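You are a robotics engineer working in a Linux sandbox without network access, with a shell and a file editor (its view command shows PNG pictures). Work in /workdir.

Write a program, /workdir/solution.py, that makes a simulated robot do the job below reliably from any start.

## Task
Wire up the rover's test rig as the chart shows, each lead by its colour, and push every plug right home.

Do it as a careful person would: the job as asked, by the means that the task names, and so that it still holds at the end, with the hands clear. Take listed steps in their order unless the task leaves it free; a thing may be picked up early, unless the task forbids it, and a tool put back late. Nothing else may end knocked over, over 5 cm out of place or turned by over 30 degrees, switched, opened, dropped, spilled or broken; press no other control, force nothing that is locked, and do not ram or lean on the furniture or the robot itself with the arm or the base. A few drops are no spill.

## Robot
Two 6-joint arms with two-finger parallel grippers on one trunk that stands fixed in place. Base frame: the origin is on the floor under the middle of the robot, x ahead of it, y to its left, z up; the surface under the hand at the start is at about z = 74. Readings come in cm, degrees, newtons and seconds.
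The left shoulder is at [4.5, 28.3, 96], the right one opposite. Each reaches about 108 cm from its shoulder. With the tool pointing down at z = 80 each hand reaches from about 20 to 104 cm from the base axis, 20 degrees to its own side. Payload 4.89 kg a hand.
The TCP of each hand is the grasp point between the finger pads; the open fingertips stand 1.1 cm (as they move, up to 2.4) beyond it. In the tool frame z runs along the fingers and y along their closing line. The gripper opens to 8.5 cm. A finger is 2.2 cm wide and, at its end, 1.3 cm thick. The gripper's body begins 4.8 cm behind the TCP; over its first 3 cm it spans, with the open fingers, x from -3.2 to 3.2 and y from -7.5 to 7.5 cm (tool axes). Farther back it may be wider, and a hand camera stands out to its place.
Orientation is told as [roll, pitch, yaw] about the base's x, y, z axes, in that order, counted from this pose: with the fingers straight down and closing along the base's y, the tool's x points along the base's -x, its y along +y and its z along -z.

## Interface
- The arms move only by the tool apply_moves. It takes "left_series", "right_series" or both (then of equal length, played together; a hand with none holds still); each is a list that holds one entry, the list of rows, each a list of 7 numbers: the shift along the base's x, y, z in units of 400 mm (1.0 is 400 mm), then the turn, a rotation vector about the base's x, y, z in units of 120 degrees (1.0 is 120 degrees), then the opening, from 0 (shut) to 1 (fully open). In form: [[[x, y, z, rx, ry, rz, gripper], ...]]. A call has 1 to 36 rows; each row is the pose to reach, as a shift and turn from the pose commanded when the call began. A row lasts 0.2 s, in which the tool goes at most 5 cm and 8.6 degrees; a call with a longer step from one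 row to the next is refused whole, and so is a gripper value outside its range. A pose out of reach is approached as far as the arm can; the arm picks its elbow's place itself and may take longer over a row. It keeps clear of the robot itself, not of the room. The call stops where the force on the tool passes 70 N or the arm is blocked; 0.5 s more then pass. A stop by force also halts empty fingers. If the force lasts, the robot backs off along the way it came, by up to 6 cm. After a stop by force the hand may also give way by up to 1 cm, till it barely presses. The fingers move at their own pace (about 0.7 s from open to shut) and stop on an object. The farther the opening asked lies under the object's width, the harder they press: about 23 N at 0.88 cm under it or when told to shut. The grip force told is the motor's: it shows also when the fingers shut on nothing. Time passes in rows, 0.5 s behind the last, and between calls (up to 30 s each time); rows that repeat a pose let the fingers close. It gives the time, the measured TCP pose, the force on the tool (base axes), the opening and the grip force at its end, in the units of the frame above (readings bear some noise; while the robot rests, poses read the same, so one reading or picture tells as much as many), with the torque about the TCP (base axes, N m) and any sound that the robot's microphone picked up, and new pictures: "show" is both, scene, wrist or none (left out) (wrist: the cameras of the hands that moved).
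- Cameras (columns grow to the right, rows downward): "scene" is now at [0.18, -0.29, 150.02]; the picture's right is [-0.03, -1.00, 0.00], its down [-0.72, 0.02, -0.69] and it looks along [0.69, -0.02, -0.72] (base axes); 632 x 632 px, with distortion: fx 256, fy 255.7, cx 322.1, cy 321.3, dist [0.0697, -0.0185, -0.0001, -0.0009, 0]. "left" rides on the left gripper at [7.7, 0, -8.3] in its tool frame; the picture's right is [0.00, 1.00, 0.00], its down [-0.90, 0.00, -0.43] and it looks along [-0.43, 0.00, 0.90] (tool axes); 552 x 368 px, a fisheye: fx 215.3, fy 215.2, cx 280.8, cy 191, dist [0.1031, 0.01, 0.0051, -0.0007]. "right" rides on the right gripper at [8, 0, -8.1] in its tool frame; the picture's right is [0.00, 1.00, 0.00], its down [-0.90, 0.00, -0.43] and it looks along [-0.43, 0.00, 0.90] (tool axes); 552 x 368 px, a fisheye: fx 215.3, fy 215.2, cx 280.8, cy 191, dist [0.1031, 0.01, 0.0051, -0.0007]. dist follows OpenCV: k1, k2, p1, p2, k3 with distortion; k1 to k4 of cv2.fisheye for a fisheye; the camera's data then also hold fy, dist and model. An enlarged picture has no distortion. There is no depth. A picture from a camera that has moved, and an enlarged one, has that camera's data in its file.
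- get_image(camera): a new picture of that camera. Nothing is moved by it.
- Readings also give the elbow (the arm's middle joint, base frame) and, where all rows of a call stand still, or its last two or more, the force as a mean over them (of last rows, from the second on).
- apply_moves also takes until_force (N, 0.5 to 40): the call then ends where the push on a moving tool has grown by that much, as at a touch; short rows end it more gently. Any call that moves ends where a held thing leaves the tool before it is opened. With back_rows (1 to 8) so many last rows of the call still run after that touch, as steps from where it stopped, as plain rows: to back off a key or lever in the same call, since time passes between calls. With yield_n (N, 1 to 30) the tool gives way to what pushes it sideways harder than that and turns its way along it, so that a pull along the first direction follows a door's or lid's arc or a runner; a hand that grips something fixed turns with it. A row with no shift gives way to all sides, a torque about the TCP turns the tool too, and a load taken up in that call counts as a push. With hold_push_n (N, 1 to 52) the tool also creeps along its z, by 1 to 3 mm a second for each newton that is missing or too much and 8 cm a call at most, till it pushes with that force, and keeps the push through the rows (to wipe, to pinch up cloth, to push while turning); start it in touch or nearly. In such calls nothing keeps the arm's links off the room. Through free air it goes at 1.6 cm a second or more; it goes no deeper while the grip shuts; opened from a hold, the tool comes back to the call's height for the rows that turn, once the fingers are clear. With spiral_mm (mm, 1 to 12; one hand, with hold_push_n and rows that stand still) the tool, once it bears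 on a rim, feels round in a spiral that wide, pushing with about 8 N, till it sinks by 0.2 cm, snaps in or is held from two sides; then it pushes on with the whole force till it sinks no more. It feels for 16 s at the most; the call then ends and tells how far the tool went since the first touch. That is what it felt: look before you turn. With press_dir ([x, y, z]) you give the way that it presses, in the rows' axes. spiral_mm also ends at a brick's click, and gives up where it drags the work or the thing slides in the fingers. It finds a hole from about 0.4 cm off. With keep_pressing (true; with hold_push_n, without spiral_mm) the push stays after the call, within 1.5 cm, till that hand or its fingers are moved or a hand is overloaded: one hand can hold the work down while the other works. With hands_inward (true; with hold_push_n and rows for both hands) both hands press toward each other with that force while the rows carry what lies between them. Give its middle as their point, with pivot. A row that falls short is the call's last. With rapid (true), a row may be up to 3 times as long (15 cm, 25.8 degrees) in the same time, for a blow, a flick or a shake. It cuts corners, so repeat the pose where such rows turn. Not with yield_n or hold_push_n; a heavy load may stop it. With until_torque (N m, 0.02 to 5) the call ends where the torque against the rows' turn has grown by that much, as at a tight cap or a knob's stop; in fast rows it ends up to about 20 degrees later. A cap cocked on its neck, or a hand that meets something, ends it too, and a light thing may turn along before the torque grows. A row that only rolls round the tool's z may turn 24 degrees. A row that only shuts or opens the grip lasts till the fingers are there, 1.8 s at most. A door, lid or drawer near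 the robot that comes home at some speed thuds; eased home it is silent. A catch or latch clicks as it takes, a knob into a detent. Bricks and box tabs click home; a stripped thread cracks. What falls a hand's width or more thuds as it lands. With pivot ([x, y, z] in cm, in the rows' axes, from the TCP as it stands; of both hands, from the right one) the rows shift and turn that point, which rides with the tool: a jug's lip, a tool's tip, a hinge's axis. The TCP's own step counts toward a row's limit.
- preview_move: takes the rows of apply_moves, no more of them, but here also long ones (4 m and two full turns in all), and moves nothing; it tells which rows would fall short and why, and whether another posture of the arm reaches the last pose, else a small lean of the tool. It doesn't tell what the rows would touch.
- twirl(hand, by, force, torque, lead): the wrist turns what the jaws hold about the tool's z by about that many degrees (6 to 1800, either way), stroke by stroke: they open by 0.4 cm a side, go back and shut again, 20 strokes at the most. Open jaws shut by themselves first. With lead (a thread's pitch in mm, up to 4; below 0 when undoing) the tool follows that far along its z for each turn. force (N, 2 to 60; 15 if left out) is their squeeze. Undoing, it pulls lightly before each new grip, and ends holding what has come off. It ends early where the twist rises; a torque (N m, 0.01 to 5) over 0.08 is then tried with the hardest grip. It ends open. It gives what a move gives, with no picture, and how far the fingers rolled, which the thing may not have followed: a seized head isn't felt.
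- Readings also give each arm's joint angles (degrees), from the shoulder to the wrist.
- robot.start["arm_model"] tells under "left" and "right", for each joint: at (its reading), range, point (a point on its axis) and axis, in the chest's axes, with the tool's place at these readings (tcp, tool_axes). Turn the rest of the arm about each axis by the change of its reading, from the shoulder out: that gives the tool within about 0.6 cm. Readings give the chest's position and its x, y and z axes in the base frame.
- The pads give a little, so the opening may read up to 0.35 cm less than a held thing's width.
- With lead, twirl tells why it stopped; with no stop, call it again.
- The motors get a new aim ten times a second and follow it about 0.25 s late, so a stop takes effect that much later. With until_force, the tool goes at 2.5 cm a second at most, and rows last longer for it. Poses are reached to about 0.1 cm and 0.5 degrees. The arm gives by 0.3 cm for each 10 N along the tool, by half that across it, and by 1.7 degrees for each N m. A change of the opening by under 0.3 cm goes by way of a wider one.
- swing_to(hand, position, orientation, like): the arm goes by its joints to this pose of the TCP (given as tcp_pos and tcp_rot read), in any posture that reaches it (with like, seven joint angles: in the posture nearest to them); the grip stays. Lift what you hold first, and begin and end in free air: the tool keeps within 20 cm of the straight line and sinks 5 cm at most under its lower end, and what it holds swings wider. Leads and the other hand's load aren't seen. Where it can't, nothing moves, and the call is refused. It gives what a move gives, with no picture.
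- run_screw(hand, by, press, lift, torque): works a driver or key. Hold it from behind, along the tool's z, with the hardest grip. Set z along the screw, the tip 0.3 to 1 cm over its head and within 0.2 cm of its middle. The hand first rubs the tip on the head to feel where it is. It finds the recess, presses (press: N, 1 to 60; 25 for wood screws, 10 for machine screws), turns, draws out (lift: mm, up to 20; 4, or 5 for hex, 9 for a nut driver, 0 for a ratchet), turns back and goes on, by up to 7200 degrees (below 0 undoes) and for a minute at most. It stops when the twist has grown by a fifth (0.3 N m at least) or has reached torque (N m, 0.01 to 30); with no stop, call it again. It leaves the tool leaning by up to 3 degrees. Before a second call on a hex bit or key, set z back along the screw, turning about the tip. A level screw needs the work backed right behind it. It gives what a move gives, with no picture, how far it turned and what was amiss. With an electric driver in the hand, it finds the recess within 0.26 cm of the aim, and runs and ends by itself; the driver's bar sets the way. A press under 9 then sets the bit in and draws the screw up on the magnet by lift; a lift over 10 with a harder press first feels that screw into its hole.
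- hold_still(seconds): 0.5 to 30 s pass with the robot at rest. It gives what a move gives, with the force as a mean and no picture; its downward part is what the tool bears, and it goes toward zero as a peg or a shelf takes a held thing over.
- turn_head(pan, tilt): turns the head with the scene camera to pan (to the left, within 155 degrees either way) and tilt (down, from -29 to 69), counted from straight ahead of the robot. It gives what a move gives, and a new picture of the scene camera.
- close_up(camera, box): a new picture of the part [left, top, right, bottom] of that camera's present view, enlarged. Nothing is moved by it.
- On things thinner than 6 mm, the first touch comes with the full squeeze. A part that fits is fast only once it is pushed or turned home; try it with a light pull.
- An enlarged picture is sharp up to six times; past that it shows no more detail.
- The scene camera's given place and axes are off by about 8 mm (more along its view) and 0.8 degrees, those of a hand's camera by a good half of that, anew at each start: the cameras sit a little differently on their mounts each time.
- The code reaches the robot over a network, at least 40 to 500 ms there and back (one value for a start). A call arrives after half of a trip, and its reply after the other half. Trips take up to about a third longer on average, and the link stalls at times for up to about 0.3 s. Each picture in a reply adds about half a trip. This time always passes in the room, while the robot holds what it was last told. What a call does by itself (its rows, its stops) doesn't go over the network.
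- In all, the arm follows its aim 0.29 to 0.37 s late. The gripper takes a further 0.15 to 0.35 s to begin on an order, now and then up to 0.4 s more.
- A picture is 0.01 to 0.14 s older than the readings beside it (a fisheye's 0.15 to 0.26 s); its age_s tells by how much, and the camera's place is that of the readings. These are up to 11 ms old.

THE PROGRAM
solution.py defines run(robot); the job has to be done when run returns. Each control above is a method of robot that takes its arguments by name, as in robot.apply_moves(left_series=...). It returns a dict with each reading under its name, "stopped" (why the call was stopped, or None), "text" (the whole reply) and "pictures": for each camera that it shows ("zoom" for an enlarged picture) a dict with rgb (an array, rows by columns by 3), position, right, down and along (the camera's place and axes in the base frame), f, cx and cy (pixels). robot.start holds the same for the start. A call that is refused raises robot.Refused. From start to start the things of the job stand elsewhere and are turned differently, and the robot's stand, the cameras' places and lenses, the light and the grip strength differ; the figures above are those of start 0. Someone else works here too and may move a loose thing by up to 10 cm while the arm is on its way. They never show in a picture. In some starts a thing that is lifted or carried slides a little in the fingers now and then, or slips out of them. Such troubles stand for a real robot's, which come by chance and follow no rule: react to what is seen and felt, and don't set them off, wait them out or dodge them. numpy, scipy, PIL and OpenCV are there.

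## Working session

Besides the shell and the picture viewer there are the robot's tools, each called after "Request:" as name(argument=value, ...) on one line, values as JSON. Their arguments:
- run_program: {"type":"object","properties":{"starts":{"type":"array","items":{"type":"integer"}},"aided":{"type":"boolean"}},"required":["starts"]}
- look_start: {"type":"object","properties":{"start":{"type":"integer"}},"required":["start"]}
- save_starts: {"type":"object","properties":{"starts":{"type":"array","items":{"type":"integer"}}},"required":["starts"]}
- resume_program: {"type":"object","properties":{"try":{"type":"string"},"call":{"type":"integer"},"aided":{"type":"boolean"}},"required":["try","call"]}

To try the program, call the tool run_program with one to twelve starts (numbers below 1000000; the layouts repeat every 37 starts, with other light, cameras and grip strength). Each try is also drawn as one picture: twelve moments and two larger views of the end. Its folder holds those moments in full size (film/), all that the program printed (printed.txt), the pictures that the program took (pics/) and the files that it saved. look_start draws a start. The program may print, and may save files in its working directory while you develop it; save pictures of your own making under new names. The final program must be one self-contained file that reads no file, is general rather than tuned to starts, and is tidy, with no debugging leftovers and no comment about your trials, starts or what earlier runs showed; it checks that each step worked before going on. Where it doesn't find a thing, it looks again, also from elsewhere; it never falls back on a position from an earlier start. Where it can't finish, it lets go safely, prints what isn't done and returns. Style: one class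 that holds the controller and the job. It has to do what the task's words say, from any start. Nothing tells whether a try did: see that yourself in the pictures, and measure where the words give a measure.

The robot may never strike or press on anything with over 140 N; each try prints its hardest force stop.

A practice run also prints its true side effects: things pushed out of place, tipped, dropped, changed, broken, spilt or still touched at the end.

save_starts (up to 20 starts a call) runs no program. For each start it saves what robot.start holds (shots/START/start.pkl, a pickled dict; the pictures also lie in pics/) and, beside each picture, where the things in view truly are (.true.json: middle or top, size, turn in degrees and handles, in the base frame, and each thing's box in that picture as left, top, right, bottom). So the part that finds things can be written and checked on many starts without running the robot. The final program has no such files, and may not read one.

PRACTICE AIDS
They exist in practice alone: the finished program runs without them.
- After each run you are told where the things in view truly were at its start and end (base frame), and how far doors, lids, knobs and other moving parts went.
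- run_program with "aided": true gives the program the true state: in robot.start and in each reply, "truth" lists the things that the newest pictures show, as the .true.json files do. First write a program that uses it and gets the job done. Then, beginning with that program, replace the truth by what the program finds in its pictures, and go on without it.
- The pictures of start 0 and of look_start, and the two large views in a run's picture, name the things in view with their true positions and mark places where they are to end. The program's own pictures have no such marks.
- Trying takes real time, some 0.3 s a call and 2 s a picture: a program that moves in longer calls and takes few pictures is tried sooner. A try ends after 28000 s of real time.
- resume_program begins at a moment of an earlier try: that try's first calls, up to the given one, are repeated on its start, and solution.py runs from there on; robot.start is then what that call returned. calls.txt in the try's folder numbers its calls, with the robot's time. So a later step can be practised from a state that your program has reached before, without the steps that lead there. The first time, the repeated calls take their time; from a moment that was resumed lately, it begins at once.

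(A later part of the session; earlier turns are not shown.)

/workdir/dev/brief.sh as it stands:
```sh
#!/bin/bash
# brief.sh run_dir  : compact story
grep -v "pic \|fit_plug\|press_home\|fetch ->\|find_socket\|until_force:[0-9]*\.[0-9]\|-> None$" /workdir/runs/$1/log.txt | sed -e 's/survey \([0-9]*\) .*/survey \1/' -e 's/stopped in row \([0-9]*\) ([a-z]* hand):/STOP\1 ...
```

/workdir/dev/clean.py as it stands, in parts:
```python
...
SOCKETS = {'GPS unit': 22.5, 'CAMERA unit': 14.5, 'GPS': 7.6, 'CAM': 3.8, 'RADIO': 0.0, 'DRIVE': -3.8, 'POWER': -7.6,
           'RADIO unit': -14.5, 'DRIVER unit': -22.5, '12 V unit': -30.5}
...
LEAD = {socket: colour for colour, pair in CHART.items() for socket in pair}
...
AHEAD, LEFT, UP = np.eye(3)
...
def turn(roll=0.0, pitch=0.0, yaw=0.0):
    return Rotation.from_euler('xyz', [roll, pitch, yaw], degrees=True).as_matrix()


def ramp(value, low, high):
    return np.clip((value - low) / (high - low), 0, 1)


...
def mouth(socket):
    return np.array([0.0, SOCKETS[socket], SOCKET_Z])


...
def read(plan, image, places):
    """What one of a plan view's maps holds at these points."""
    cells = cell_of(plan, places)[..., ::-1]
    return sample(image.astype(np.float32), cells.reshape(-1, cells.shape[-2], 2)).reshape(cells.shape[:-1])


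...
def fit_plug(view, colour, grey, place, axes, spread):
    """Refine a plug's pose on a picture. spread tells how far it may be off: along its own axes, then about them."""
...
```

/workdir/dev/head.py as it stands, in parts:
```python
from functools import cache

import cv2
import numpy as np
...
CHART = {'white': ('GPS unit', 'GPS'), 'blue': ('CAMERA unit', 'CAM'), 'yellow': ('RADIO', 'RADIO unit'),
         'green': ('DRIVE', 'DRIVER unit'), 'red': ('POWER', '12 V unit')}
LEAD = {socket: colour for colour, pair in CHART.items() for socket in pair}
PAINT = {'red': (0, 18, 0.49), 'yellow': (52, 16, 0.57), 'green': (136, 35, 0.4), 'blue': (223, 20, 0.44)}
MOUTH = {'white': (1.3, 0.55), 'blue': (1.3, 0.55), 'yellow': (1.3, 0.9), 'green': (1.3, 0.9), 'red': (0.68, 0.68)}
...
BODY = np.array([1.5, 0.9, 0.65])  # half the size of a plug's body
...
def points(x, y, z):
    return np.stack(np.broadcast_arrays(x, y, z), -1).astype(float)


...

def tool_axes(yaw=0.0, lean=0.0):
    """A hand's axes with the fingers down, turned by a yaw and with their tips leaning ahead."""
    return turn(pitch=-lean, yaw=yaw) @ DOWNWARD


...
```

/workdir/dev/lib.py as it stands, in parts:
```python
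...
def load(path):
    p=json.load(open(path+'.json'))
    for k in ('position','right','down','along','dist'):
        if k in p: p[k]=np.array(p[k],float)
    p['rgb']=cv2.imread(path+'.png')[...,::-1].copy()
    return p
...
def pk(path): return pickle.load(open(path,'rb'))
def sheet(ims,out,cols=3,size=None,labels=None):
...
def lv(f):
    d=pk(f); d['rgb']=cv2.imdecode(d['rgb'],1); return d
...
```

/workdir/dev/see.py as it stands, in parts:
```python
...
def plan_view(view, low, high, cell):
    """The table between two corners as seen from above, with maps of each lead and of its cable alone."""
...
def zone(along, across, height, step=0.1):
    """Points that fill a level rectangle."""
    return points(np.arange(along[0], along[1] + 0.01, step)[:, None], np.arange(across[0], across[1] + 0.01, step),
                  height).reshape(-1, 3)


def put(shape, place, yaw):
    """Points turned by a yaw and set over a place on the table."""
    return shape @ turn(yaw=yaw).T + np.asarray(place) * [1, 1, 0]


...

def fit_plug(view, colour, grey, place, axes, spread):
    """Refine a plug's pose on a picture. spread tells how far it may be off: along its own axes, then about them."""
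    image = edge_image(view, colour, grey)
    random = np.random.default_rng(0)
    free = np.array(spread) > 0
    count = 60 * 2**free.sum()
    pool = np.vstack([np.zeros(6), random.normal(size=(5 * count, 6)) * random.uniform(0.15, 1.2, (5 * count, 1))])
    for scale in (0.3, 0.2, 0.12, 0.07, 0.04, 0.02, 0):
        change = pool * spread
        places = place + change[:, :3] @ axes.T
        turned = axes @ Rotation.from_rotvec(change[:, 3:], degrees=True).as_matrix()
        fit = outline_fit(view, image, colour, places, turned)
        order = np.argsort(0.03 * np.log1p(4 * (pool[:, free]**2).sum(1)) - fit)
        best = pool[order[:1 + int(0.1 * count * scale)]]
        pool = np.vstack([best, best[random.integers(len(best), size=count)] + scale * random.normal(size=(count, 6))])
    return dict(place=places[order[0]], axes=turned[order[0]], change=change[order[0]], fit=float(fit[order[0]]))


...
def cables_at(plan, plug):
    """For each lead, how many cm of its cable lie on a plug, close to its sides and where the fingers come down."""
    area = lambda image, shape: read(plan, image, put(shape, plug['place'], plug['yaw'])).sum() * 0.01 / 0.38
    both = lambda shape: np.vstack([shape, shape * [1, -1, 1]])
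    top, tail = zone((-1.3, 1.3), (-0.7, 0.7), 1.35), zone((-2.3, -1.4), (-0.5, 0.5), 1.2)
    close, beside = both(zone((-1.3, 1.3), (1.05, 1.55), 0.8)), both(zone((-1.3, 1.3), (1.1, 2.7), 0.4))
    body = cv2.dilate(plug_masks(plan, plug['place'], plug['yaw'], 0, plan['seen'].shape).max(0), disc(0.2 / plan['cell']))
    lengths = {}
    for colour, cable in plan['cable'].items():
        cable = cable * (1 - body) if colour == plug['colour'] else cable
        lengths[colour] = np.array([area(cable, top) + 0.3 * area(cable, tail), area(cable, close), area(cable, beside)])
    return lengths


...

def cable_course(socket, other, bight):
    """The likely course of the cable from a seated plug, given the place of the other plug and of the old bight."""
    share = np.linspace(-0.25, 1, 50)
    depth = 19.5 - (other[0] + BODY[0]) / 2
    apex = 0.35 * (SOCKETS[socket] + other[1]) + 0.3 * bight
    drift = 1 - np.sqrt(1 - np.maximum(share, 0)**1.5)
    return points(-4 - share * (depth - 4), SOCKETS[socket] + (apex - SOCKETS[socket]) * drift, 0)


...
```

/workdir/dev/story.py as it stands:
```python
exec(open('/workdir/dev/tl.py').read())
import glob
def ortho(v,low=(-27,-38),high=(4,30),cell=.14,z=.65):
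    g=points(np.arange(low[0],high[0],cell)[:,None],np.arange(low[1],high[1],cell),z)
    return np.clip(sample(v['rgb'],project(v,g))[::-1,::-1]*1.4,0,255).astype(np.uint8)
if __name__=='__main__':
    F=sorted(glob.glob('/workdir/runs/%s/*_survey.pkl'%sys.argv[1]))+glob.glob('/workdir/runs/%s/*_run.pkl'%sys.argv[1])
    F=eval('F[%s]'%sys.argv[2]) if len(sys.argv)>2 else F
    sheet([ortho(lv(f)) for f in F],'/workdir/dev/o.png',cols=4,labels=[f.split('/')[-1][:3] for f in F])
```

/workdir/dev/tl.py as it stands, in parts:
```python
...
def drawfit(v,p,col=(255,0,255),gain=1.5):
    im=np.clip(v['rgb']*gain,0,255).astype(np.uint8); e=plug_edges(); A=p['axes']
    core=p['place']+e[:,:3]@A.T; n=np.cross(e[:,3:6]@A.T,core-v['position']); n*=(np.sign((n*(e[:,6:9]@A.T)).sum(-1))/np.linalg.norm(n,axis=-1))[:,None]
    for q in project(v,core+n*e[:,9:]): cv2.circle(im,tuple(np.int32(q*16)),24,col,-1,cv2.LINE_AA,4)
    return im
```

```bash
cd /workdir/dev; cat > t7.py <<'E'
exec(open('/workdir/dev/tl.py').read())
ims=[]
for f in ['011_start0/019_fetch','011_start0/020_insert']:
    v=lv('/workdir/runs/'+f+'.pkl'); h=v['camera']; p,A=v['tcp'][h]
    t=min(v['plugs'],key=lambda t:np.linalg.norm(t['place']-p-1.9*A[:,2]))
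    print(t,p)
    ims.append(np.clip(v['rgb']*1.5,0,255).astype(np.uint8))
for pit in (-17,17):
    R=turn(pitch=pit)
    r=fit_plug(v,'white',v['grey'][h],t['place'],R,[.2,.1,.2,0,0,0]); print(pit,r); ims.append(drawfit(v,r))
for pit in range(-24,25,4):
    r=fit_plug(v,'white',v['grey'][h],t['place'],turn(pitch=pit),[.4,.1,.4,0,0,0]); print(pit,r['fit'],r['place']-t['place'])
sheet(ims,'o.png',cols=4)
E
python3 t7.py; sed -n 86,108p ../runs/011_start0/log.txt | cut -c1-200
```

```text
{'colour': 'white', 'yaw': np.float64(5.032125625052786), 'score': 90, 'place': array([-6.55, 11.49,  0.7 ])} [-6.61 11.48  2.44]
{'colour': 'white', 'yaw': np.float64(0.032125625052786565), 'score': 107, 'place': array([-4.15, 22.59,  2.4 ])} [-4.24 22.57  4.71]
-17 {'place': array([-4.02, 22.54,  2.4 ]), 'axes': array([[ 0.96,  0.  , -0.29],
       [ 0.  ,  1.  ,  0.  ],
       [ 0.29,  0.  ,  0.96]]), 'change': array([ 0.13, -0.05, -0.04, -0.  , -0.  ,  0.  ]), 'fit': 0.8115420341491699}
17 {'place': array([-4.16, 22.55,  2.43]), 'axes': array([[ 0.96,  0.  ,  0.29],
       [ 0.  ,  1.  ,  0.  ],
       [-0.29,  0.  ,  0.96]]), 'change': array([-0.01, -0.03,  0.03, -0.  ,  0.  , -0.  ]), 'fit': 0.568220317363739}
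-24 0.7697620391845703 [ 0.12 -0.05  0.01]
-20 0.8138284087181091 [ 0.15 -0.04 -0.03]
-16 0.8044152855873108 [ 0.15 -0.04 -0.03]
-12 0.7857195734977722 [ 0.16 -0.04 -0.01]
-8 0.7691964507102966 [ 0.11 -0.05  0.08]
-4 0.7394969463348389 [ 0.07 -0.05  0.15]
0 0.7220679521560669 [ 0.03 -0.03  0.23]
4 0.6809529066085815 [-0.09 -0.04  0.43]
8 0.5964401960372925 [ 0.07 -0.02  0.03]
12 0.6164542436599731 [ 0.08 -0.03 -0.04]
16 0.5916656255722046 [-0.04 -0.02  0.11]
20 0.6016595959663391 [ 0.43 -0.03  0.23]
24 0.5683094263076782 [ 0.16 -0.03  0.61]
 241 c131      fit_plug fit0.93 [-0.04 -0.07 -0.    0.   -0.   -1.3 ]
 241 c131   hover left 0 w[-6.47 11.48] y5 s0.78 err[ 0.08 -0.01  0.05] tyaw4 tilt90 {} hem False
 252 c137   pinch left [-6.59 11.47  0.65] 4.70 0 0.14 -> True 1.79 [-6.61 11.48  2.44]
 252 c138    pic 19 fetch
 252 c138      fit_plug fit0.93 [ 0.04 -0.03 -0.   -0.   -0.    0.  ]
 252 c138      fit_plug fit0.94 [ 0.07 -0.03 -0.03  0.    0.34  0.  ]
 252 c138   refit ([-0.19 -0.03  1.79] R[0. 0. 0.]) err[ 0.12 -0.02 -0.05] tyaw5 tilt90
 266 c144    pic 20 insert
 266 c144      fit_plug fit0.56 [-0.06  0.01 -0.   -0.    0.    0.  ]
 266 c144      fit_plug fit0.76 [-0.04 -0.01 -0.36  0.   -5.93 -0.  ]
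 266 c144   refit ([-0.15 -0.04  2.15] R[-0.  -5.9  0. ]) err[ 0.06 -0.05  0.16] tyaw0 tilt107
 266 c144      find_socket [ 0.   -0.01  0.01]
 276 c149      mv l {until_force:16} ([-1.41 22.56  4.82] R[-0.1  6.6 -0.1]) F [-12.5   -1.11  -2.8 ] gap 1.79 None heard: snap
 277 c150      mv l {until_force:7.50} ([-1.39 22.56  4.82] R[ 0.1  6.3 -0.1]) F [ 0.5 -0.7 -2.9] gap 1.79 stopped in row 4 (left hand): the force on the tool changed by as much as was asked; the comm
 284 c155   press_home left -> None 2.60 [-1.3  22.55 11.79]
 284 c155   fetch -> True
 287 c157    pic 21 survey
 287 c157 survey 5 (y[ -8.5  -19.38] y12 s0.78 y[-10.   -13.88] y15 s0.77 g[-7.38 -7.25] y18 s0.80 r[ -6.75 -30.75] y21 s0.83 r[ -8.75 -25.5 ] y21 s0.83) [0.3 0.2 0.2 0.2 0.2]
 287 c157 FETCH RADIO y[-10.   -13.88] y15 s0.77
 293 c159    pic 22 hover
 293 c159      fit_plug fit0.87 [0.02 0.08 0.   0.   0.   1.6 ]
 293 c159   hover left 0 y[-10.06 -13.85] y14 s0.89 err[0.17 0.01 0.05] tyaw14 tilt90 {} hem False
 302 c163   pinch left [-10.17 -13.88   0.65] 13.60 0 0.14 -> True 1.81 [-10.08 -13.85   2.47]
```

View /workdir/dev/o.png

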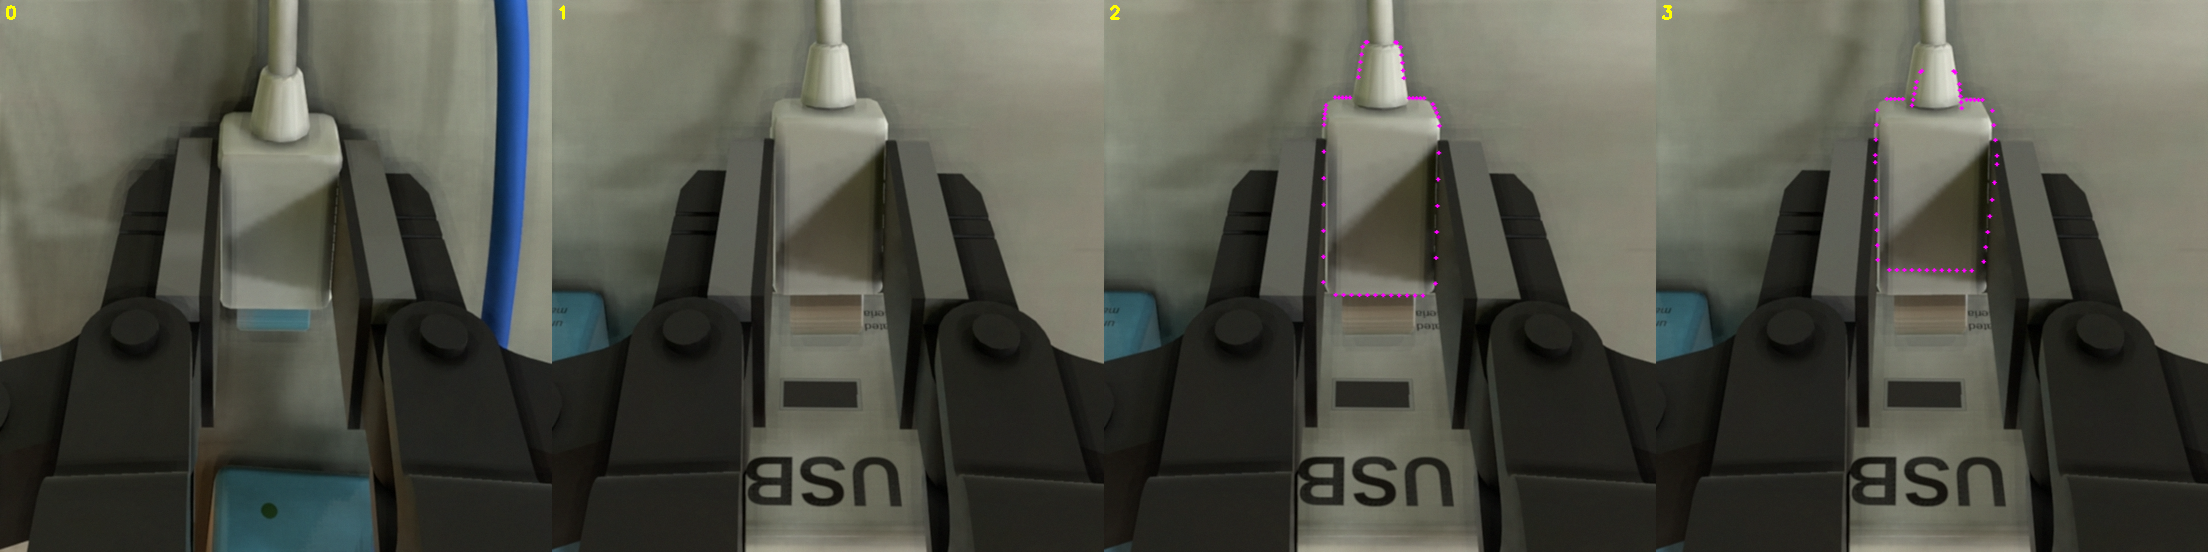

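```bash
cd /workdir/dev; python3 - <<'E'
s=open('see.py').read()
s=s.replace('''def fit_plug(view, colour, grey, place, axes, spread):
    """Refine a plug's pose on a picture. spread tells how far it may be off: along its own axes, then about them."""''','''def fit_plug(view, colour, grey, place, axes, spread, pivot=0.0):
    """Refine a plug's pose on a picture. spread tells how far it may be off: along its own axes, then about them,
    turning round a pivot so far ahead of its middle."""''')
s=s.replace('''        places = place + change[:, :3] @ axes.T
        turned = axes @ Rotation.from_rotvec(change[:, 3:], degrees=True).as_matrix()
''','''        turned = axes @ Rotation.from_rotvec(change[:, 3:], degrees=True).as_matrix()
        places = place + change[:, :3] @ axes.T + pivot * (axes[:, 0] - turned[:, :, 0])
''')
open('see.py','w').write(s)
E
cat > t8.py <<'E'
exec(open('/workdir/dev/tl.py').read())
import glob
R=[]
for f in sorted(glob.glob('/workdir/runs/01[01]*/*_inspect.pkl')):
    v=lv(f); h=v['camera']; p,A=v['tcp'][h]
    s=min(SOCKETS,key=lambda s:abs(SOCKETS[s]-p[1])); c=LEAD[s]; seat=mouth(s)-1.5*AHEAD
    t=min([t for t in v['plugs'] if t['colour']==c],key=lambda t:np.linalg.norm(t['place']-seat))
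    r=fit_plug(v,c,v['grey'].get(h,v['grey'].get('left')),seat,np.eye(3),[.4,.12,.08,0,6,5],1.5)
    R.append([r['fit'],*r['change'][[0,1,2,4,5]],*(t['place']-seat),90-t['score'],t['yaw']])
    if abs(t['score']-90)>1 or abs(t['yaw'])>1.9 or abs(r['change'][4:]).max()>2 or r['change'][0]<-.1 or r['fit']<.6: print(f[14:-12],'%-12s'%s,np.array(R[-1]))
R=np.array(R); print(len(R)); print(np.percentile(R,[0,5,50,95,100],axis=0))
E
time python3 t8.py
```

```text
011_start0/041 GPS unit     [ 0.86 -0.09 -0.   -0.02 -1.13  0.7  -0.05 -0.01 -0.3  -6.    1.03]
011_start0/042 CAMERA unit  [ 0.76  0.07  0.03  0.    2.02 -0.14 -0.05  0.09 -0.1   0.    0.03]
011_start0/050 12 V unit    [ 0.85  0.12 -0.   -0.01  0.4  -0.48  0.03 -0.01  0.    2.    0.03]
011_start10/049 GPS          [ 0.98  0.13  0.03 -0.01  2.18 -0.25  0.01  0.04 -0.08 -1.   -0.36]
011_start10/054 RADIO unit   [ 0.92 -0.02 -0.04 -0.01  2.07  3.07 -0.13 -0.17 -0.08  1.    2.64]
011_start11/041 GPS unit     [ 0.89 -0.03  0.01 -0.   -0.71  2.    0.02 -0.1  -0.14 -4.    2.72]
011_start11/048 RADIO unit   [ 0.93 -0.03  0.05 -0.02  3.77  0.   -0.06  0.   -0.04  0.   -0.28]
011_start15/052 RADIO unit   [ 0.89  0.03  0.06 -0.02  4.15 -0.08  0.02  0.03 -0.05  0.   -0.02]
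011_start3/056 POWER        [  0.     0.     0.     0.     0.     0.    -0.18 -22.9   -0.04   0.    -1.27]
011_start3/064 12 V unit    [ 0.26 -0.93 -0.09 -0.09  3.81 15.65 -0.99 -1.1  -2.04  5.   -6.27]
011_start3/075 DRIVE        [  0.     0.     0.     0.     0.     0.   -16.46   0.37  -2.24   0.    44.73]
011_start3/087 RADIO        [ 0.98 -0.08 -0.04 -0.04  3.44  4.42 -0.09 -0.21 -0.04  1.    4.73]
011_start3/090 RADIO unit   [ 0.93 -0.33 -0.05 -0.06  3.92  5.88 -0.35 -0.31 -0.04  0.    5.73]
011_start3/091 RADIO unit   [ 0.87  0.02 -0.   -0.01  2.62  0.29  0.05 -0.1  -0.04  0.   -0.27]
011_start3/093 12 V unit    [ 0.88 -0.03  0.04 -0.    2.23 -0.41 -0.08 -0.1  -0.04  0.   -0.27]
011_start5/048 RADIO unit   [ 0.89  0.04 -0.02 -0.01  2.31  0.08 -0.05 -0.09  0.04  1.   -0.19]
011_start7/051 CAM          [ 0.85  0.05  0.    0.    0.16 -0.74  0.01 -0.03  0.02  2.   -0.1 ]
011_start7/055 RADIO unit   [ 0.92 -0.01 -0.06 -0.02  3.76  0.08 -0.03 -0.03 -0.08 -1.   -0.1 ]
011_start7/056 DRIVER unit  [ 0.87  0.07  0.02  0.01  0.49 -1.72 -0.04  0.07 -0.08  0.   -2.1 ]
75
[[  0.    -0.93  -0.09  -0.09  -1.13  -1.72 -16.46 -22.9   -2.24  -6.    -6.27]
 [  0.78  -0.06  -0.04  -0.02  -0.08  -1.05  -0.18  -0.18  -0.11  -1.    -1.27]
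 [  0.87   0.05   0.01   0.     0.82  -0.17   0.01  -0.07  -0.06   0.    -0.19]
 [  0.96   0.13   0.05   0.01   3.76   2.32   0.08   0.09  -0.03   1.     2.67]
 [  0.98   0.16   0.07   0.01   4.15  15.65   0.12   0.37   0.04   5.    44.73]]
real	0m49.643s
user	0m46.897s
sys	0m6.570s
```

```bash
cd /workdir/dev; cat > t9.py <<'E'
exec(open('/workdir/dev/tl.py').read())
import glob
R=[]
for f in sorted(glob.glob('/workdir/runs/011*/*_insert.pkl')):
    v=lv(f); h=v['camera']; p,A=v['tcp'][h]
    t=min(v['plugs'],key=lambda t:np.linalg.norm(t['place']-p-1.9*A[:,2])); c=t['colour']
    g=sorted(glob.glob(f.rsplit('/',1)[0]+'/*_fetch.pkl')); g=[x for x in g if x<f][-1]; w=pk(g); p0,A0=w['tcp'][h]
    t0=min(w['plugs'],key=lambda t:np.linalg.norm(t['place']-p0-1.9*A0[:,2])); q=t0['place'].copy(); q[2]=.65
    e=p+A@((q-p0)@A0)+.12*AHEAD
    a=fit_plug(v,c,v['grey'][h],e,np.eye(3),[.2,.15,0,0,0,0])
    b=fit_plug(v,c,v['grey'][h],e,np.eye(3),[.5,.12,.6,0,22,0])
    R.append([a['fit'],b['fit'],b['fit']-a['fit'],*b['change'][[0,2,4]],90-t['score']])
    if R[-1][2]>.03 or a['fit']<.7: print(f[14:-11],c,np.array(R[-1]))
R=np.array(R); print(len(R)); print(np.percentile(R,[0,5,50,95,100],axis=0))
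E
time python3 t9.py
```

```text
011_start0/012 blue [ 0.75  0.81  0.06  0.22 -0.18 -1.02  0.  ]
011_start0/016 blue [ 0.75  0.84  0.08  0.16 -0.19  0.27  1.  ]
011_start0/020 white [  0.56   0.82   0.26   0.06  -0.56 -17.97 -17.  ]
011_start0/032 green [ 0.77  0.81  0.04 -0.02  0.05  3.35  0.  ]
011_start0/036 red [ 0.77  0.82  0.05  0.06 -0.15 -1.01  0.  ]
011_start0/040 red [ 0.78  0.91  0.13  0.16 -0.23 -0.92  0.  ]
011_start10/008 red [ 0.82  0.91  0.09  0.24 -0.14  1.94  0.  ]
011_start10/012 blue [0.67 0.75 0.07 0.05 0.08 2.71 0.  ]
011_start10/016 white [ 0.78  0.83  0.05  0.03 -0.01  2.65  0.  ]
011_start10/020 blue [ 0.8   0.84  0.04  0.02 -0.01  2.4   0.  ]
011_start10/046 green [ 0.75  0.8   0.05  0.12 -0.04  1.95  0.  ]
011_start11/012 yellow [ 0.83  0.86  0.04 -0.08 -0.07  0.72  0.  ]
011_start11/020 green [ 0.75  0.82  0.07  0.12 -0.14  0.59  0.  ]
011_start11/024 blue [ 0.77  0.82  0.05 -0.03 -0.03  2.32  0.  ]
011_start11/028 white [ 0.78  0.85  0.07  0.17 -0.32 -2.91  0.  ]
011_start11/036 red [ 0.85  0.91  0.06  0.15 -0.05  1.83  0.  ]
011_start11/040 blue [ 0.81  0.85  0.04  0.1  -0.18 -1.8  -1.  ]
011_start13/004 red [ 0.84  0.9   0.06  0.25 -0.4  -4.03  0.  ]
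011_start13/012 green [ 0.79  0.83  0.04  0.09 -0.16 -1.46  0.  ]
011_start13/020 blue [ 0.79  0.84  0.05  0.15 -0.16  0.03  0.  ]
011_start13/024 white [ 0.81  0.85  0.04 -0.02  0.06  2.41  1.  ]
011_start13/028 yellow [ 0.8   0.84  0.04  0.11 -0.04  2.73  0.  ]
011_start15/012 green [ 0.74  0.79  0.04  0.08 -0.1   0.39 -1.  ]
011_start15/016 yellow [ 0.81  0.84  0.03  0.02 -0.09  0.78  0.  ]
011_start15/024 green [ 0.72  0.79  0.07  0.02 -0.15  0.85  0.  ]
011_start15/028 red [0.72 0.76 0.03 0.11 0.   2.67 0.  ]
011_start15/032 red [ 0.81  0.87  0.06  0.15 -0.2  -0.2   0.  ]
011_start15/038 blue [ 0.72  0.76  0.04  0.11 -0.15  0.23  0.  ]
011_start3/004 yellow [ 0.78  0.83  0.05  0.15 -0.05  1.39  2.  ]
011_start3/012 blue [ 0.8   0.87  0.07 -0.08 -0.1   1.93  1.  ]
011_start3/016 blue [ 0.79  0.84  0.05 -0.01 -0.2  -1.45 -1.  ]
011_start3/028 green [ 0.8   0.83  0.03  0.06 -0.03  1.38  0.  ]
011_start3/035 white [ 0.79  0.84  0.06  0.06 -0.21 -1.36  0.  ]
011_start3/071 red [ 0.86  0.94  0.07  0.13 -0.24 -1.71 -1.  ]
011_start3/082 green [ 0.72  0.84  0.13  0.24 -0.19  1.65  2.  ]
011_start5/004 green [ 0.74  0.83  0.09  0.15 -0.16  0.38  0.  ]
011_start5/008 green [ 0.77  0.85  0.08  0.2  -0.39 -3.43  0.  ]
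011_start5/020 yellow [ 0.82  0.85  0.03 -0.11  0.04  2.29 -1.  ]
011_start5/024 blue [ 0.79  0.83  0.04  0.03 -0.21 -1.3   0.  ]
011_start5/028 white [ 0.77  0.83  0.06  0.07 -0.13  0.36  0.  ]
011_start5/036 red [ 0.8   0.84  0.04  0.05 -0.05  1.52  0.  ]
011_start5/040 red [0.85 0.89 0.04 0.08 0.01 2.7  0.  ]
011_start7/008 blue [ 0.84  0.88  0.03  0.07 -0.16 -0.26  0.  ]
011_start7/012 white [ 0.82  0.86  0.04 -0.11  0.01  2.67  0.  ]
011_start7/016 blue [ 0.82  0.9   0.08 -0.02 -0.15 -0.13  0.  ]
011_start7/021 red [ 0.82  0.91  0.08  0.21 -0.1   2.6   0.  ]
011_start7/025 green [ 0.76  0.82  0.06  0.12 -0.02  2.36  0.  ]
011_start7/029 green [ 0.81  0.85  0.04  0.05 -0.18 -0.46  0.  ]
011_start7/047 red [ 0.79  0.82  0.04  0.   -0.12 -0.2   0.  ]
84
[[  0.56   0.75   0.01  -0.15  -0.56 -17.97 -17.  ]
 [  0.72   0.77   0.01  -0.08  -0.23  -2.01  -1.  ]
 [  0.8    0.84   0.04   0.06  -0.05   0.94   0.  ]
 [  0.86   0.91   0.09   0.21   0.08   3.24   1.  ]
 [  0.9    0.94   0.26   0.25   0.16   3.68   2.  ]]
real	0m42.067s
user	0m38.540s
sys	0m4.693s
```

```bash
cd /workdir; dev/brief.sh 011_start3 190 | grep -n "" | grep -B22 -A6 "pop" | head -60 | cut -c1-200; python3 dev/story.py 011_start3 5:17
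```

```text
103: 577 c316 FETCH DRIVER unit g[ -7. -17.5] y-27 s0.63
104: 582 c318 hover right 0 g[ -7.44 -17.4 ] y-27 s0.80 err[ 0.11 0. -0.21] tyaw-27 tilt83 {red:[1.79 2.77 3.76] yellow:[0.01 0. 1.45]} hem False
105: 589 c322 mv r {until_force:4} ([ -7.59 -17.25 3.98] R[ 0. -0.1 -26.6]) F [-0.8 0.3 2.2] gap 2.58 STOP6 force
106: 590 c323 pinch right [ -7.55 -17.35 0.65] -26.67 0 0.48 -> False 2.58 [ -7.54 -17.18 9.86]
107: 590 c323 TOW right 0 g[ -7.44 -17.4 ] y-27 s0.80 DRIVER unit
108: 590 c323 free_spot g[ -7.44 -17.4 ] y-27 s0.80 -26.67 DRIVER unit right 0 -> [ -8. -23. 0.65]
109: 599 c328 mv r {until_force:4} ([-15.22 -14.14 3.16] R[ 0. -0.3 -20.4]) F [-1.2 0.11 2.6 ] gap 1.40 STOP6 force
110: 600 c329 pinch right [-15.25 -14.09 0.2 ] -20.67 0 0.06 -> False 1.40 [-15.26 -14.14 9. ]
111: 603 c331 survey 9
112: 603 c331 FETCH DRIVER unit g[ -7.25 -17.38] y-27 s0.64
113: 607 c333 hover right 0 g[ -7.61 -17.26] y-27 s0.79 err[ 0.14 0.04 -0.21] tyaw-26 tilt84 {red:[1.7 2.41 4.68] yellow:[0. 0. 1.57]} hem False
114: 607 c333 TOW right 0 g[ -7.61 -17.26] y-27 s0.79 DRIVER unit
115: 607 c333 free_spot g[ -7.61 -17.26] y-27 s0.79 -26.93 DRIVER unit right 0 -> [ -8. -23. 0.65]
116: 617 c338 mv r {until_force:4} ([-15.44 -13.96 2.85] R[ 0. 0.1 -21. ]) F [-0.2 -0.3 2.4] gap 1.41 STOP6 force
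117: 618 c339 pinch right [-15.44 -14.01 0.2 ] -20.93 0 0.06 -> True 0.27 [-15.44 -13.97 2.85]
118: 629 c346 survey 9
119: 629 c346 FETCH DRIVER unit g[ -8.38 -16.25] y0 s0.55
120: 634 c348 hover right 0 g[ -8.78 -16.05] y2 s0.78 err[ 0.08 0.02 -0.11] tyaw2 tilt86 {red:[2.05 1.47 1.95] yellow:[0. 2.73 2.75]} hem False
121: 634 c348 TOW right 0 g[ -8.78 -16.05] y2 s0.78 DRIVER unit
122: 634 c348 free_spot g[ -8.78 -16.05] y2 s0.78 1.65 DRIVER unit right 0 -> [ -8. -22. 0.65]
123: 644 c354 pinch right [-18. -15.33 0.2 ] -37.35 0 0.06 -> True 0.37 [-17.96 -15.29 2.51]
124: 647 c355 mv r {until_force:5} ([-17.19 -19.33 2.9 ] R[ 0.4 -0.2 -36.9]) F [3.61 2.48 0. ] gap 0.37 STOP12 force
125: 657 c360 mv r {} ([-27.75 -42.58 26.12] R[-0.1 0.1 0. ]) F [-0.5 0.8 0.7] gap 1.37 None heard: pop, pop, thud, thud
126: 657 c361 survey 9
127: 657 c361 INSPECT POWER
128: 664 c363 inspect -> False
129: 664 c363 INSPECT 12 V unit
130: 667 c365 inspect -> True
131: 667 c365 FETCH POWER r[ -4.38 -34.38] y-72 s0.84
132: 672 c367 hover right 0 r[ -4.56 -34.34] y-75 s0.87 err[ 0.14 -0.06 -0.01] tyaw-75 tilt90 {} hem False
133: 680 c372 mv r {until_force:4} ([ -4.62 -34.2 4.6 ] R[ 0.3 0.1 -74.6]) F [-0.7 0. -0.1] gap 2.54 STOP3 force
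134: 681 c373 pinch right [ -4.59 -34.23 0.65] -74.85 0 0.14 -> False 2.54 [ -4.51 -34.11 10.57]
135: 681 c373 TOW right 0 r[ -4.56 -34.34] y-75 s0.87 POWER
136: 681 c373 free_spot r[ -4.56 -34.34] y-75 s0.87 -34.85 POWER right 0 -> [-10. -33. 0.65]
137: 690 c378 mv r {until_force:4} ([ -6.91 -30.1 2.49] R[ 0.3 -0.1 -26.8]) F [ 0.5 -0.3 0.5] gap 1.36 STOP6 force
138: 692 c379 pinch right [ -6.9 -30.17 0.4 ] -26.85 0 0.06 -> True 0.31 [ -6.88 -30.1 2.5 ]
139: 693 c380 mv r {until_force:5} ([ -7.12 -30.15 3.03] R[ 0. -0.1 -24.8]) F [ 0.1 -0.2 -0.4] gap 0.31 STOP4 force
140: 701 c386 survey 8
141: 701 c386 FETCH POWER r[ -3.88 -33.75] y-63 s0.81
142: 705 c388 hover right 0 r[ -4.1 -33.74] y-67 s0.85 err[ 0.1 -0.06 -0.11] tyaw-67 tilt92 {} hem True
143: 705 c388 TOW right 0 r[ -4.1 -33.74] y-67 s0.85 POWER
144: 705 c388 free_spot r[ -4.1 -33.74] y-67 s0.85 -27.46 POWER right 0 -> [ -9. -34. 0.65]
145: 717 c394 pinch right [ -7.56 -29.91 0.35] -19.46 0 0.06 -> True 0.30 [ -7.53 -30.09 2.48]
146: 719 c395 mv r {until_force:5} ([ -7.74 -30.22 2.85] R[ 0.1 -0.2 -16.8]) F [3.2 0.48 0. ] gap 0.30 STOP4 force
147: 726 c401 survey 8
148: 726 c401 FETCH POWER r[ -4. -33.88] y-66 s0.82
149: 731 c403 hover right 0 r[ -4.15 -33.83] y-68 s0.86 err[ 0.15 -0.04 -0.01] tyaw-68 tilt90 {} hem True
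150: 731 c403 TOW right 0 r[ -4.15 -33.83] y-68 s0.86 POWER
151: 731 c403 free_spot r[ -4.15 -33.83] y-68 s0.86 -27.64 POWER right 0 -> [ -9. -34. 0.65]
152: 743 c409 pinch right [ -6.19 -30.52 0.5 ] -31.64 0 0.06 -> True 0.33 [ -6.15 -30.56 2.56]
153: 744 c410 mv r {until_force:5} ([ -6.55 -30.7 2.9 ] R[ 0.1 0.2 -28.9]) F [-0.4 0. -0.1] gap 0.33 STOP4 force: pop
154: 752 c416 survey 8
155: 752 c416 INSPECT 12 V unit
156: 756 c418 inspect -> False
157: 756 c418 FETCH POWER r[ -2.75 -31.5 ] y-9 s0.66
158: 759 c420 hover right 0 r[ -2.35 -31.48] y-7 s0.84 err[ 0.14 0.11 -0.21] tyaw-6 tilt85 {} hem True
159: 768 c425 pinch right [ -2.47 -31.47 0.65] -6.64 0 0.14 -> True 1.78 [ -2.53 -31.44 2.56]
```

View /workdir/dev/o.png

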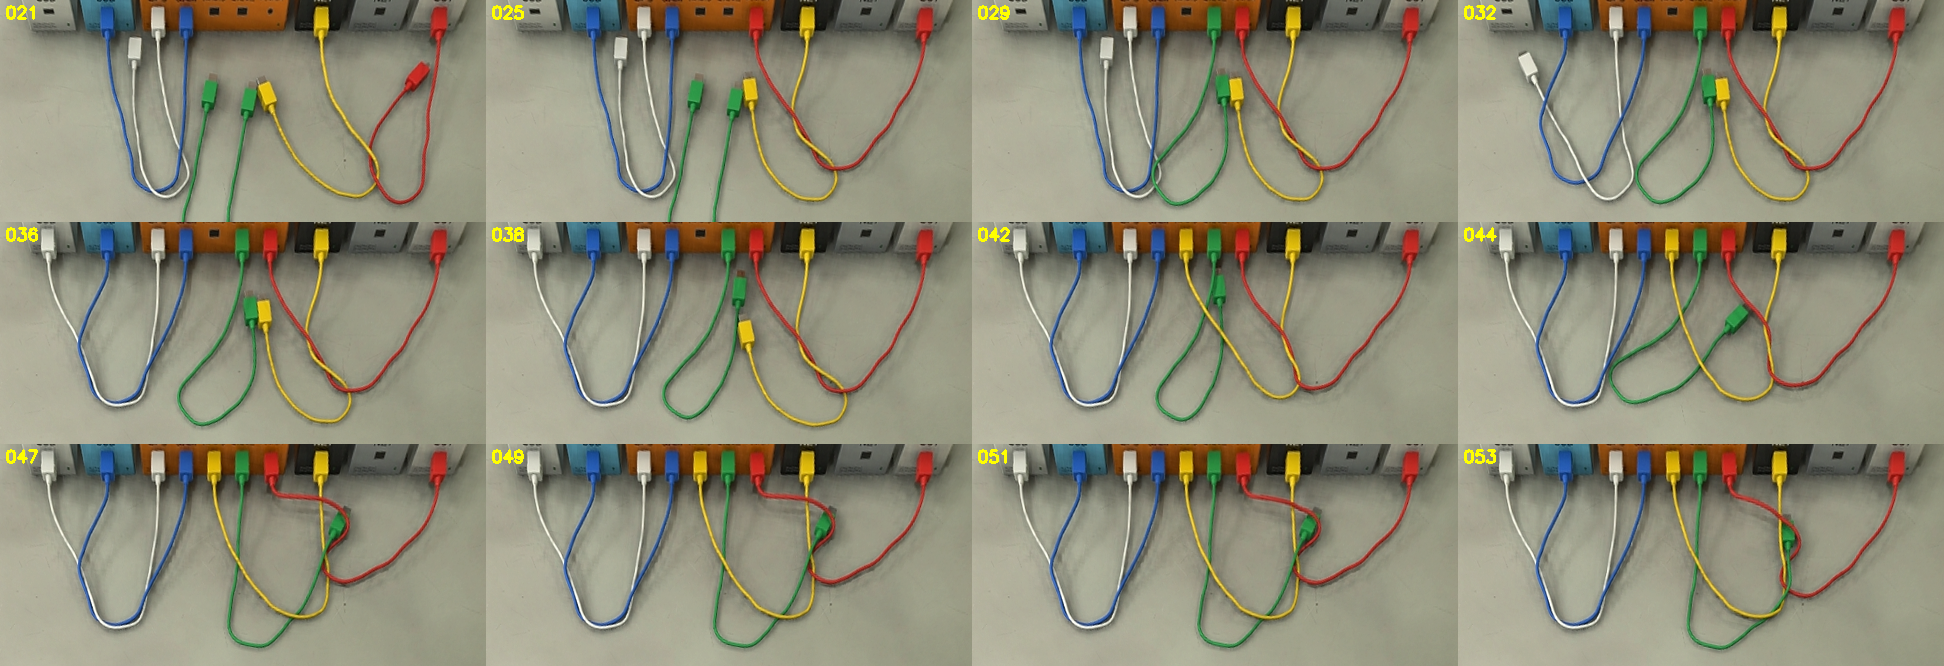

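```bash
cd /workdir/dev; cp job.py job_v1.py; cp see.py see_v1.py; cp head.py head_v1.py; python3 - <<'E'
s=open('head.py').read()
s=s.replace("from functools import cache\n\n","")
s=s.replace("PAINT = {","PARTNER = {one: other for pair in CHART.values() for one, other in (pair, pair[::-1])}\nPAINT = {")
s=s.replace('''def tool_axes(''','''def seat(socket):
    """Where the middle of a plug's body is when the plug is home."""
    return mouth(socket) - BODY[0] * AHEAD


def tool_axes(''')
open('head.py','w').write(s)

s=open('see.py').read()
s=s[:s.index('def cable_course')]+'''def cable_course(one, other, bight):
    """The likely course of a plug and its leg of the cable, from the places of both plugs and of the old bight:
    points along it, the room that it takes at each and how unsure each is."""
    one, other = np.asarray(one)[..., None, :], np.asarray(other)[..., None, :]
    share = np.linspace(-0.25, 1, 50)
    back = share * np.maximum(15.5 + (one[..., 0] - other[..., 0]) / 2, 5)
    apex = 0.35 * (one[..., 1] + other[..., 1]) + 0.3 * bight
    drift = 1 - np.sqrt(1 - np.maximum(share, 0)**1.5)
    places = points(one[..., 0] - 2.5 - back, one[..., 1] + (apex - one[..., 1]) * drift, 0)
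    return places, np.interp(back, [-1, 0.5, 4, 10], [0.9, 0.2, 0, -0.9]), 0.6 + 0.12 * np.maximum(back, 0)


def chance_of_cover(place, yaw, course):
    """How likely a course gets in the way of grasping a plug that lies at this place and yaw."""
    places, room, doubt = course
    local = abs((places - np.asarray(place)[..., None, :]) @ turn(yaw=yaw))
    clear = np.maximum(local[..., 0] - 1.8, local[..., 1] - 2.4 - room)
    return np.max(0.5 - 0.5 * np.tanh(clear / doubt), axis=-1)


def room_at_face(place, yaw):
    """How far the fingers stay from the rig when they grasp a plug at this place and yaw."""
    return -place[0] - 1.6 * abs(np.cos(np.radians(yaw))) - 4.4 * abs(np.sin(np.radians(yaw)))


def crowds(other, plug):
    """Whether another plug lies where the fingers have to go."""
    outline = put(zone((-2.0, 2.0), (-0.8, 0.8), 0, 0.4), other['place'], other['yaw'])
    local = abs((outline - plug['place']) @ turn(yaw=plug['yaw']))
    return np.any((local[:, 0] < 1.2) & (local[:, 1] < 2.6))
'''
s=s.replace('''    top, tail = zone((-1.3, 1.3), (-0.7, 0.7), 1.35), zone((-2.3, -1.4), (-0.5, 0.5), 1.2)''','''    top = np.vstack([zone((-1.3, 1.3), (-0.7, 0.7), 1.35), zone((1.6, 2.3), (-0.5, 0.5), 1.2)])
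    tail = zone((-2.3, -1.4), (-0.5, 0.5), 1.2)''')
open('see.py','w').write(s)
E
cat > t10.py <<'E'
# how well the predicted harm tells which plugs get blocked
exec(open('/workdir/dev/tl.py').read())
import glob,pickle,os
C=pickle.load(open('cache10.pkl','rb')) if os.path.exists('cache10.pkl') else {}
for d in sorted(glob.glob('/workdir/runs/01[01]*')):
    for f in sorted(glob.glob(d+'/*_survey.pkl')):
        if f in C: continue
        v=lv(f); T=plan_view(v,(-33,-48),(0,40),.125)
        b={}
        for colour,cable in T['cable'].items():
            w=cable*np.exp(-T['grid'][...,0]/4)*(cable>.6)+1e-9; b[colour]=np.average(T['grid'][...,1],weights=w)
        P=[dict(p,place=p['place']*[1,1,0]+[0.1,0,.65],z=p['place'][2]) for p in v['plugs']]
        C[f]=dict(bight=b,seated=v['seated'],plugs=P,len=[cables_at(T,p) for p in P])
pickle.dump(C,open('cache10.pkl','wb')); print(len(C))
E
time python3 t10.py
```

```text
120
real	1m6.810s
user	1m5.913s
sys	0m0.827s
```

```bash
cd /workdir/dev; cat > t11.py <<'E'
exec(open('/workdir/dev/tl.py').read())
import pickle
C=pickle.load(open('cache10.pkl','rb')); F=sorted(C)
def ishome(p): return p['z']>2.2
def blocked(c,k):
    p=c['plugs'][k]; out={}
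    for col,(top,close,beside) in c['len'][k].items():
        aloft=p['place'][0]>-11 and any(s in c['seated'] for s in CHART[col])
        out[col]=max(ramp(top,.2,.7),ramp(close,.3,1.2)*(1 if aloft else .3),ramp(beside,.4,1.5)*(.45 if aloft else .1))
    for j,q in enumerate(c['plugs']):
        if j!=k and crowds(q,p): out[q['colour']+'body']=1
    out['rig']=float(room_at_face(p['place'],p['yaw'])<0)
    m=max(out,key=out.get); return out[m],m
R=[]
for fa,fb in zip(F,F[1:]):
    a,b=C[fa],C[fb]; new=b['seated']-a['seated']
    if fa.split('/')[-2]!=fb.split('/')[-2] or len(new)!=1 or len(a['plugs'])!=10 or len(b['plugs'])!=10: continue
    s=new.pop(); c=LEAD[s]; I=[k for k,p in enumerate(a['plugs']) if p['colour']==c]
    k=min(I,key=lambda k:np.linalg.norm(b['plugs'][k]['place']-seat(s))); j=[i for i in I if i!=k][0]
    pj=a['plugs'][j]['place']; own=cable_course(seat(s),pj,a['bight'][c]); oth=cable_course(pj,seat(s),a['bight'][c])
    for i,p in enumerate(a['plugs']):
        if i==k or ishome(p): continue
        h1=chance_of_cover(p['place'],p['yaw'],own)
        if i==j: h2=ramp(room_at_face(p['place'],p['yaw']-2.2*(SOCKETS[s]-a['plugs'][k]['place'][1])),2,-1)
        else: h2=chance_of_cover(p['place'],p['yaw'],oth)
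        b0,b1=blocked(a,i),blocked(b,i)
        R.append((h1,h2,b0[0],b1[0]))
        if b0[0]<.5 and (max(h1,h2)>.2 or b1[0]>.4): print(fa[-26:-11],'%-11s'%s,p['colour'][0],'P' if i==j else ' ',p['place'][:2].round(1),'y%3.0f'%p['yaw'],'own %.2f oth %.2f | %.2f -> %.2f %s'%(h1,h2,b0[0],*b1),(b['plugs'][i]['place']-p['place'])[:2].round(1))
print(len(R))
E
python3 t11.py
```

```text
/011_start0/001 DRIVE       g P [-7.6 -7.1] y 10 own 0.25 oth 0.00 | 0.00 -> 0.00 red [ 0.2 -0.2]
/011_start0/005 GPS         w P [-9.1  9.3] y 15 own 0.71 oth 0.00 | 0.00 -> 0.00 red [2.6 2.2]
/011_start0/013 CAMERA unit w   [-6.5 11.5] y  4 own 0.36 oth 0.00 | 0.00 -> 0.00 red [0.1 0. ]
011_start10/001 GPS         w P [-9.5 10.6] y 18 own 0.31 oth 0.00 | 0.00 -> 0.00 red [0.2 0.3]
011_start10/005 12 V unit   r P [-18.1 -16.7] y 13 own 0.01 oth 0.00 | 0.00 -> 0.60 white [0.7 1. ]
011_start10/021 RADIO unit  g   [ -4.2 -12.2] y  3 own 0.93 oth 0.00 | 0.00 -> 1.00 yellowbody [0. 0.]
011_start10/025 RADIO       b   [-8.3  3.1] y-38 own 0.24 oth 0.00 | 0.00 -> 0.00 red [0. 0.]
011_start11/025 GPS unit    b   [-6.  24.8] y 28 own 0.65 oth 0.00 | 0.00 -> 0.45 white [-0.  -0.1]
011_start11/029 POWER       b   [-6.  24.8] y 31 own 0.00 oth 0.00 | 0.45 -> 0.46 white [0. 0.]
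011_start11/033 12 V unit   b   [-6.  24.8] y 31 own 0.00 oth 0.00 | 0.46 -> 0.45 white [0. 0.]
011_start13/005 DRIVER unit r   [ -5.1 -23.1] y-16 own 0.99 oth 0.00 | 0.00 -> 1.00 green [0. 0.]
011_start13/013 GPS unit    b   [-18.7  13.5] y 10 own 0.24 oth 0.11 | 0.08 -> 0.00 red [0. 0.]
011_start13/013 GPS unit    b   [-17.8   8. ] y 10 own 0.05 oth 0.93 | 0.18 -> 0.24 white [ 0. -0.]
011_start13/021 GPS         b   [-12.7  11. ] y 21 own 0.66 oth 0.01 | 0.10 -> 0.45 white [ 6.  -4.5]
011_start13/025 RADIO       b   [-6.7  6.5] y-23 own 0.00 oth 0.00 | 0.45 -> 0.45 white [0. 0.]
011_start13/025 RADIO       y P [ -4.8 -15.6] y 19 own 0.00 oth 0.00 | 0.00 -> 1.00 rig [ 2.2 -0.2]
011_start15/001 GPS unit    b   [-7.3 20.5] y  5 own 0.84 oth 0.00 | 0.00 -> 1.00 whitebody [ 4.6 -0. ]
011_start15/005 GPS         b   [-4.4 14.8] y  9 own 0.00 oth 0.00 | 0.00 -> 1.00 rig [ 2.1 -0.2]
011_start15/035 CAM         b P [-5.1 19.4] y  6 own 0.00 oth 0.15 | 0.00 -> 1.00 whitebody [1.1 0.5]
/011_start3/001 RADIO unit  y P [-13.  -11.6] y 15 own 0.27 oth 0.00 | 0.00 -> 1.00 greenbody [3.  3.5]
/011_start3/001 RADIO unit  g   [-10.4  -4.9] y-11 own 0.00 oth 0.00 | 0.00 -> 1.00 yellowbody [0. 0.]
/011_start3/005 GPS         w P [-6.9 10.5] y-21 own 0.52 oth 0.00 | 0.00 -> 0.45 white [ 0.3 -0. ]
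/011_start3/009 CAM         w   [-6.6 10.5] y-29 own 0.00 oth 0.00 | 0.45 -> 1.00 whitebody [3.4 0.4]
/011_start3/017 12 V unit   r P [ -7.3 -28.5] y-31 own 0.82 oth 0.00 | 0.00 -> 0.37 red [ 0.4 -0. ]
/011_start3/068 12 V unit   g   [-11.9  -9.4] y155 own 0.00 oth 0.88 | 0.23 -> 1.00 yellow [ 0.  -0.3]
/011_start5/009 GPS         w P [-8.7  9.7] y  4 own 0.61 oth 0.00 | 0.00 -> 0.00 red [0.3 0.3]
/011_start7/001 GPS unit    b   [-14.8   8.7] y-14 own 0.02 oth 0.25 | 0.08 -> 0.10 white [0.2 0.4]
/011_start7/009 GPS         b   [-14.4   8.5] y-11 own 0.61 oth 0.03 | 0.10 -> 0.00 red [ 3.  -3.7]
/011_start7/022 DRIVER unit y   [-13.9 -13.9] y 23 own 0.09 oth 0.06 | 0.00 -> 1.00 yellowbody [-0.  0.]
/011_start7/022 DRIVER unit y   [-16.1 -17.3] y 38 own 0.61 oth 0.01 | 0.10 -> 0.21 green [0. 0.]
/011_start7/022 DRIVER unit r   [ -4.5 -25.6] y -6 own 0.50 oth 0.00 | 0.00 -> 1.00 greenbody [0. 0.]
/011_start7/026 DRIVE       y   [-16.1 -17.3] y 38 own 0.07 oth 0.66 | 0.21 -> 0.07 yellow [0. 0.]
365
```

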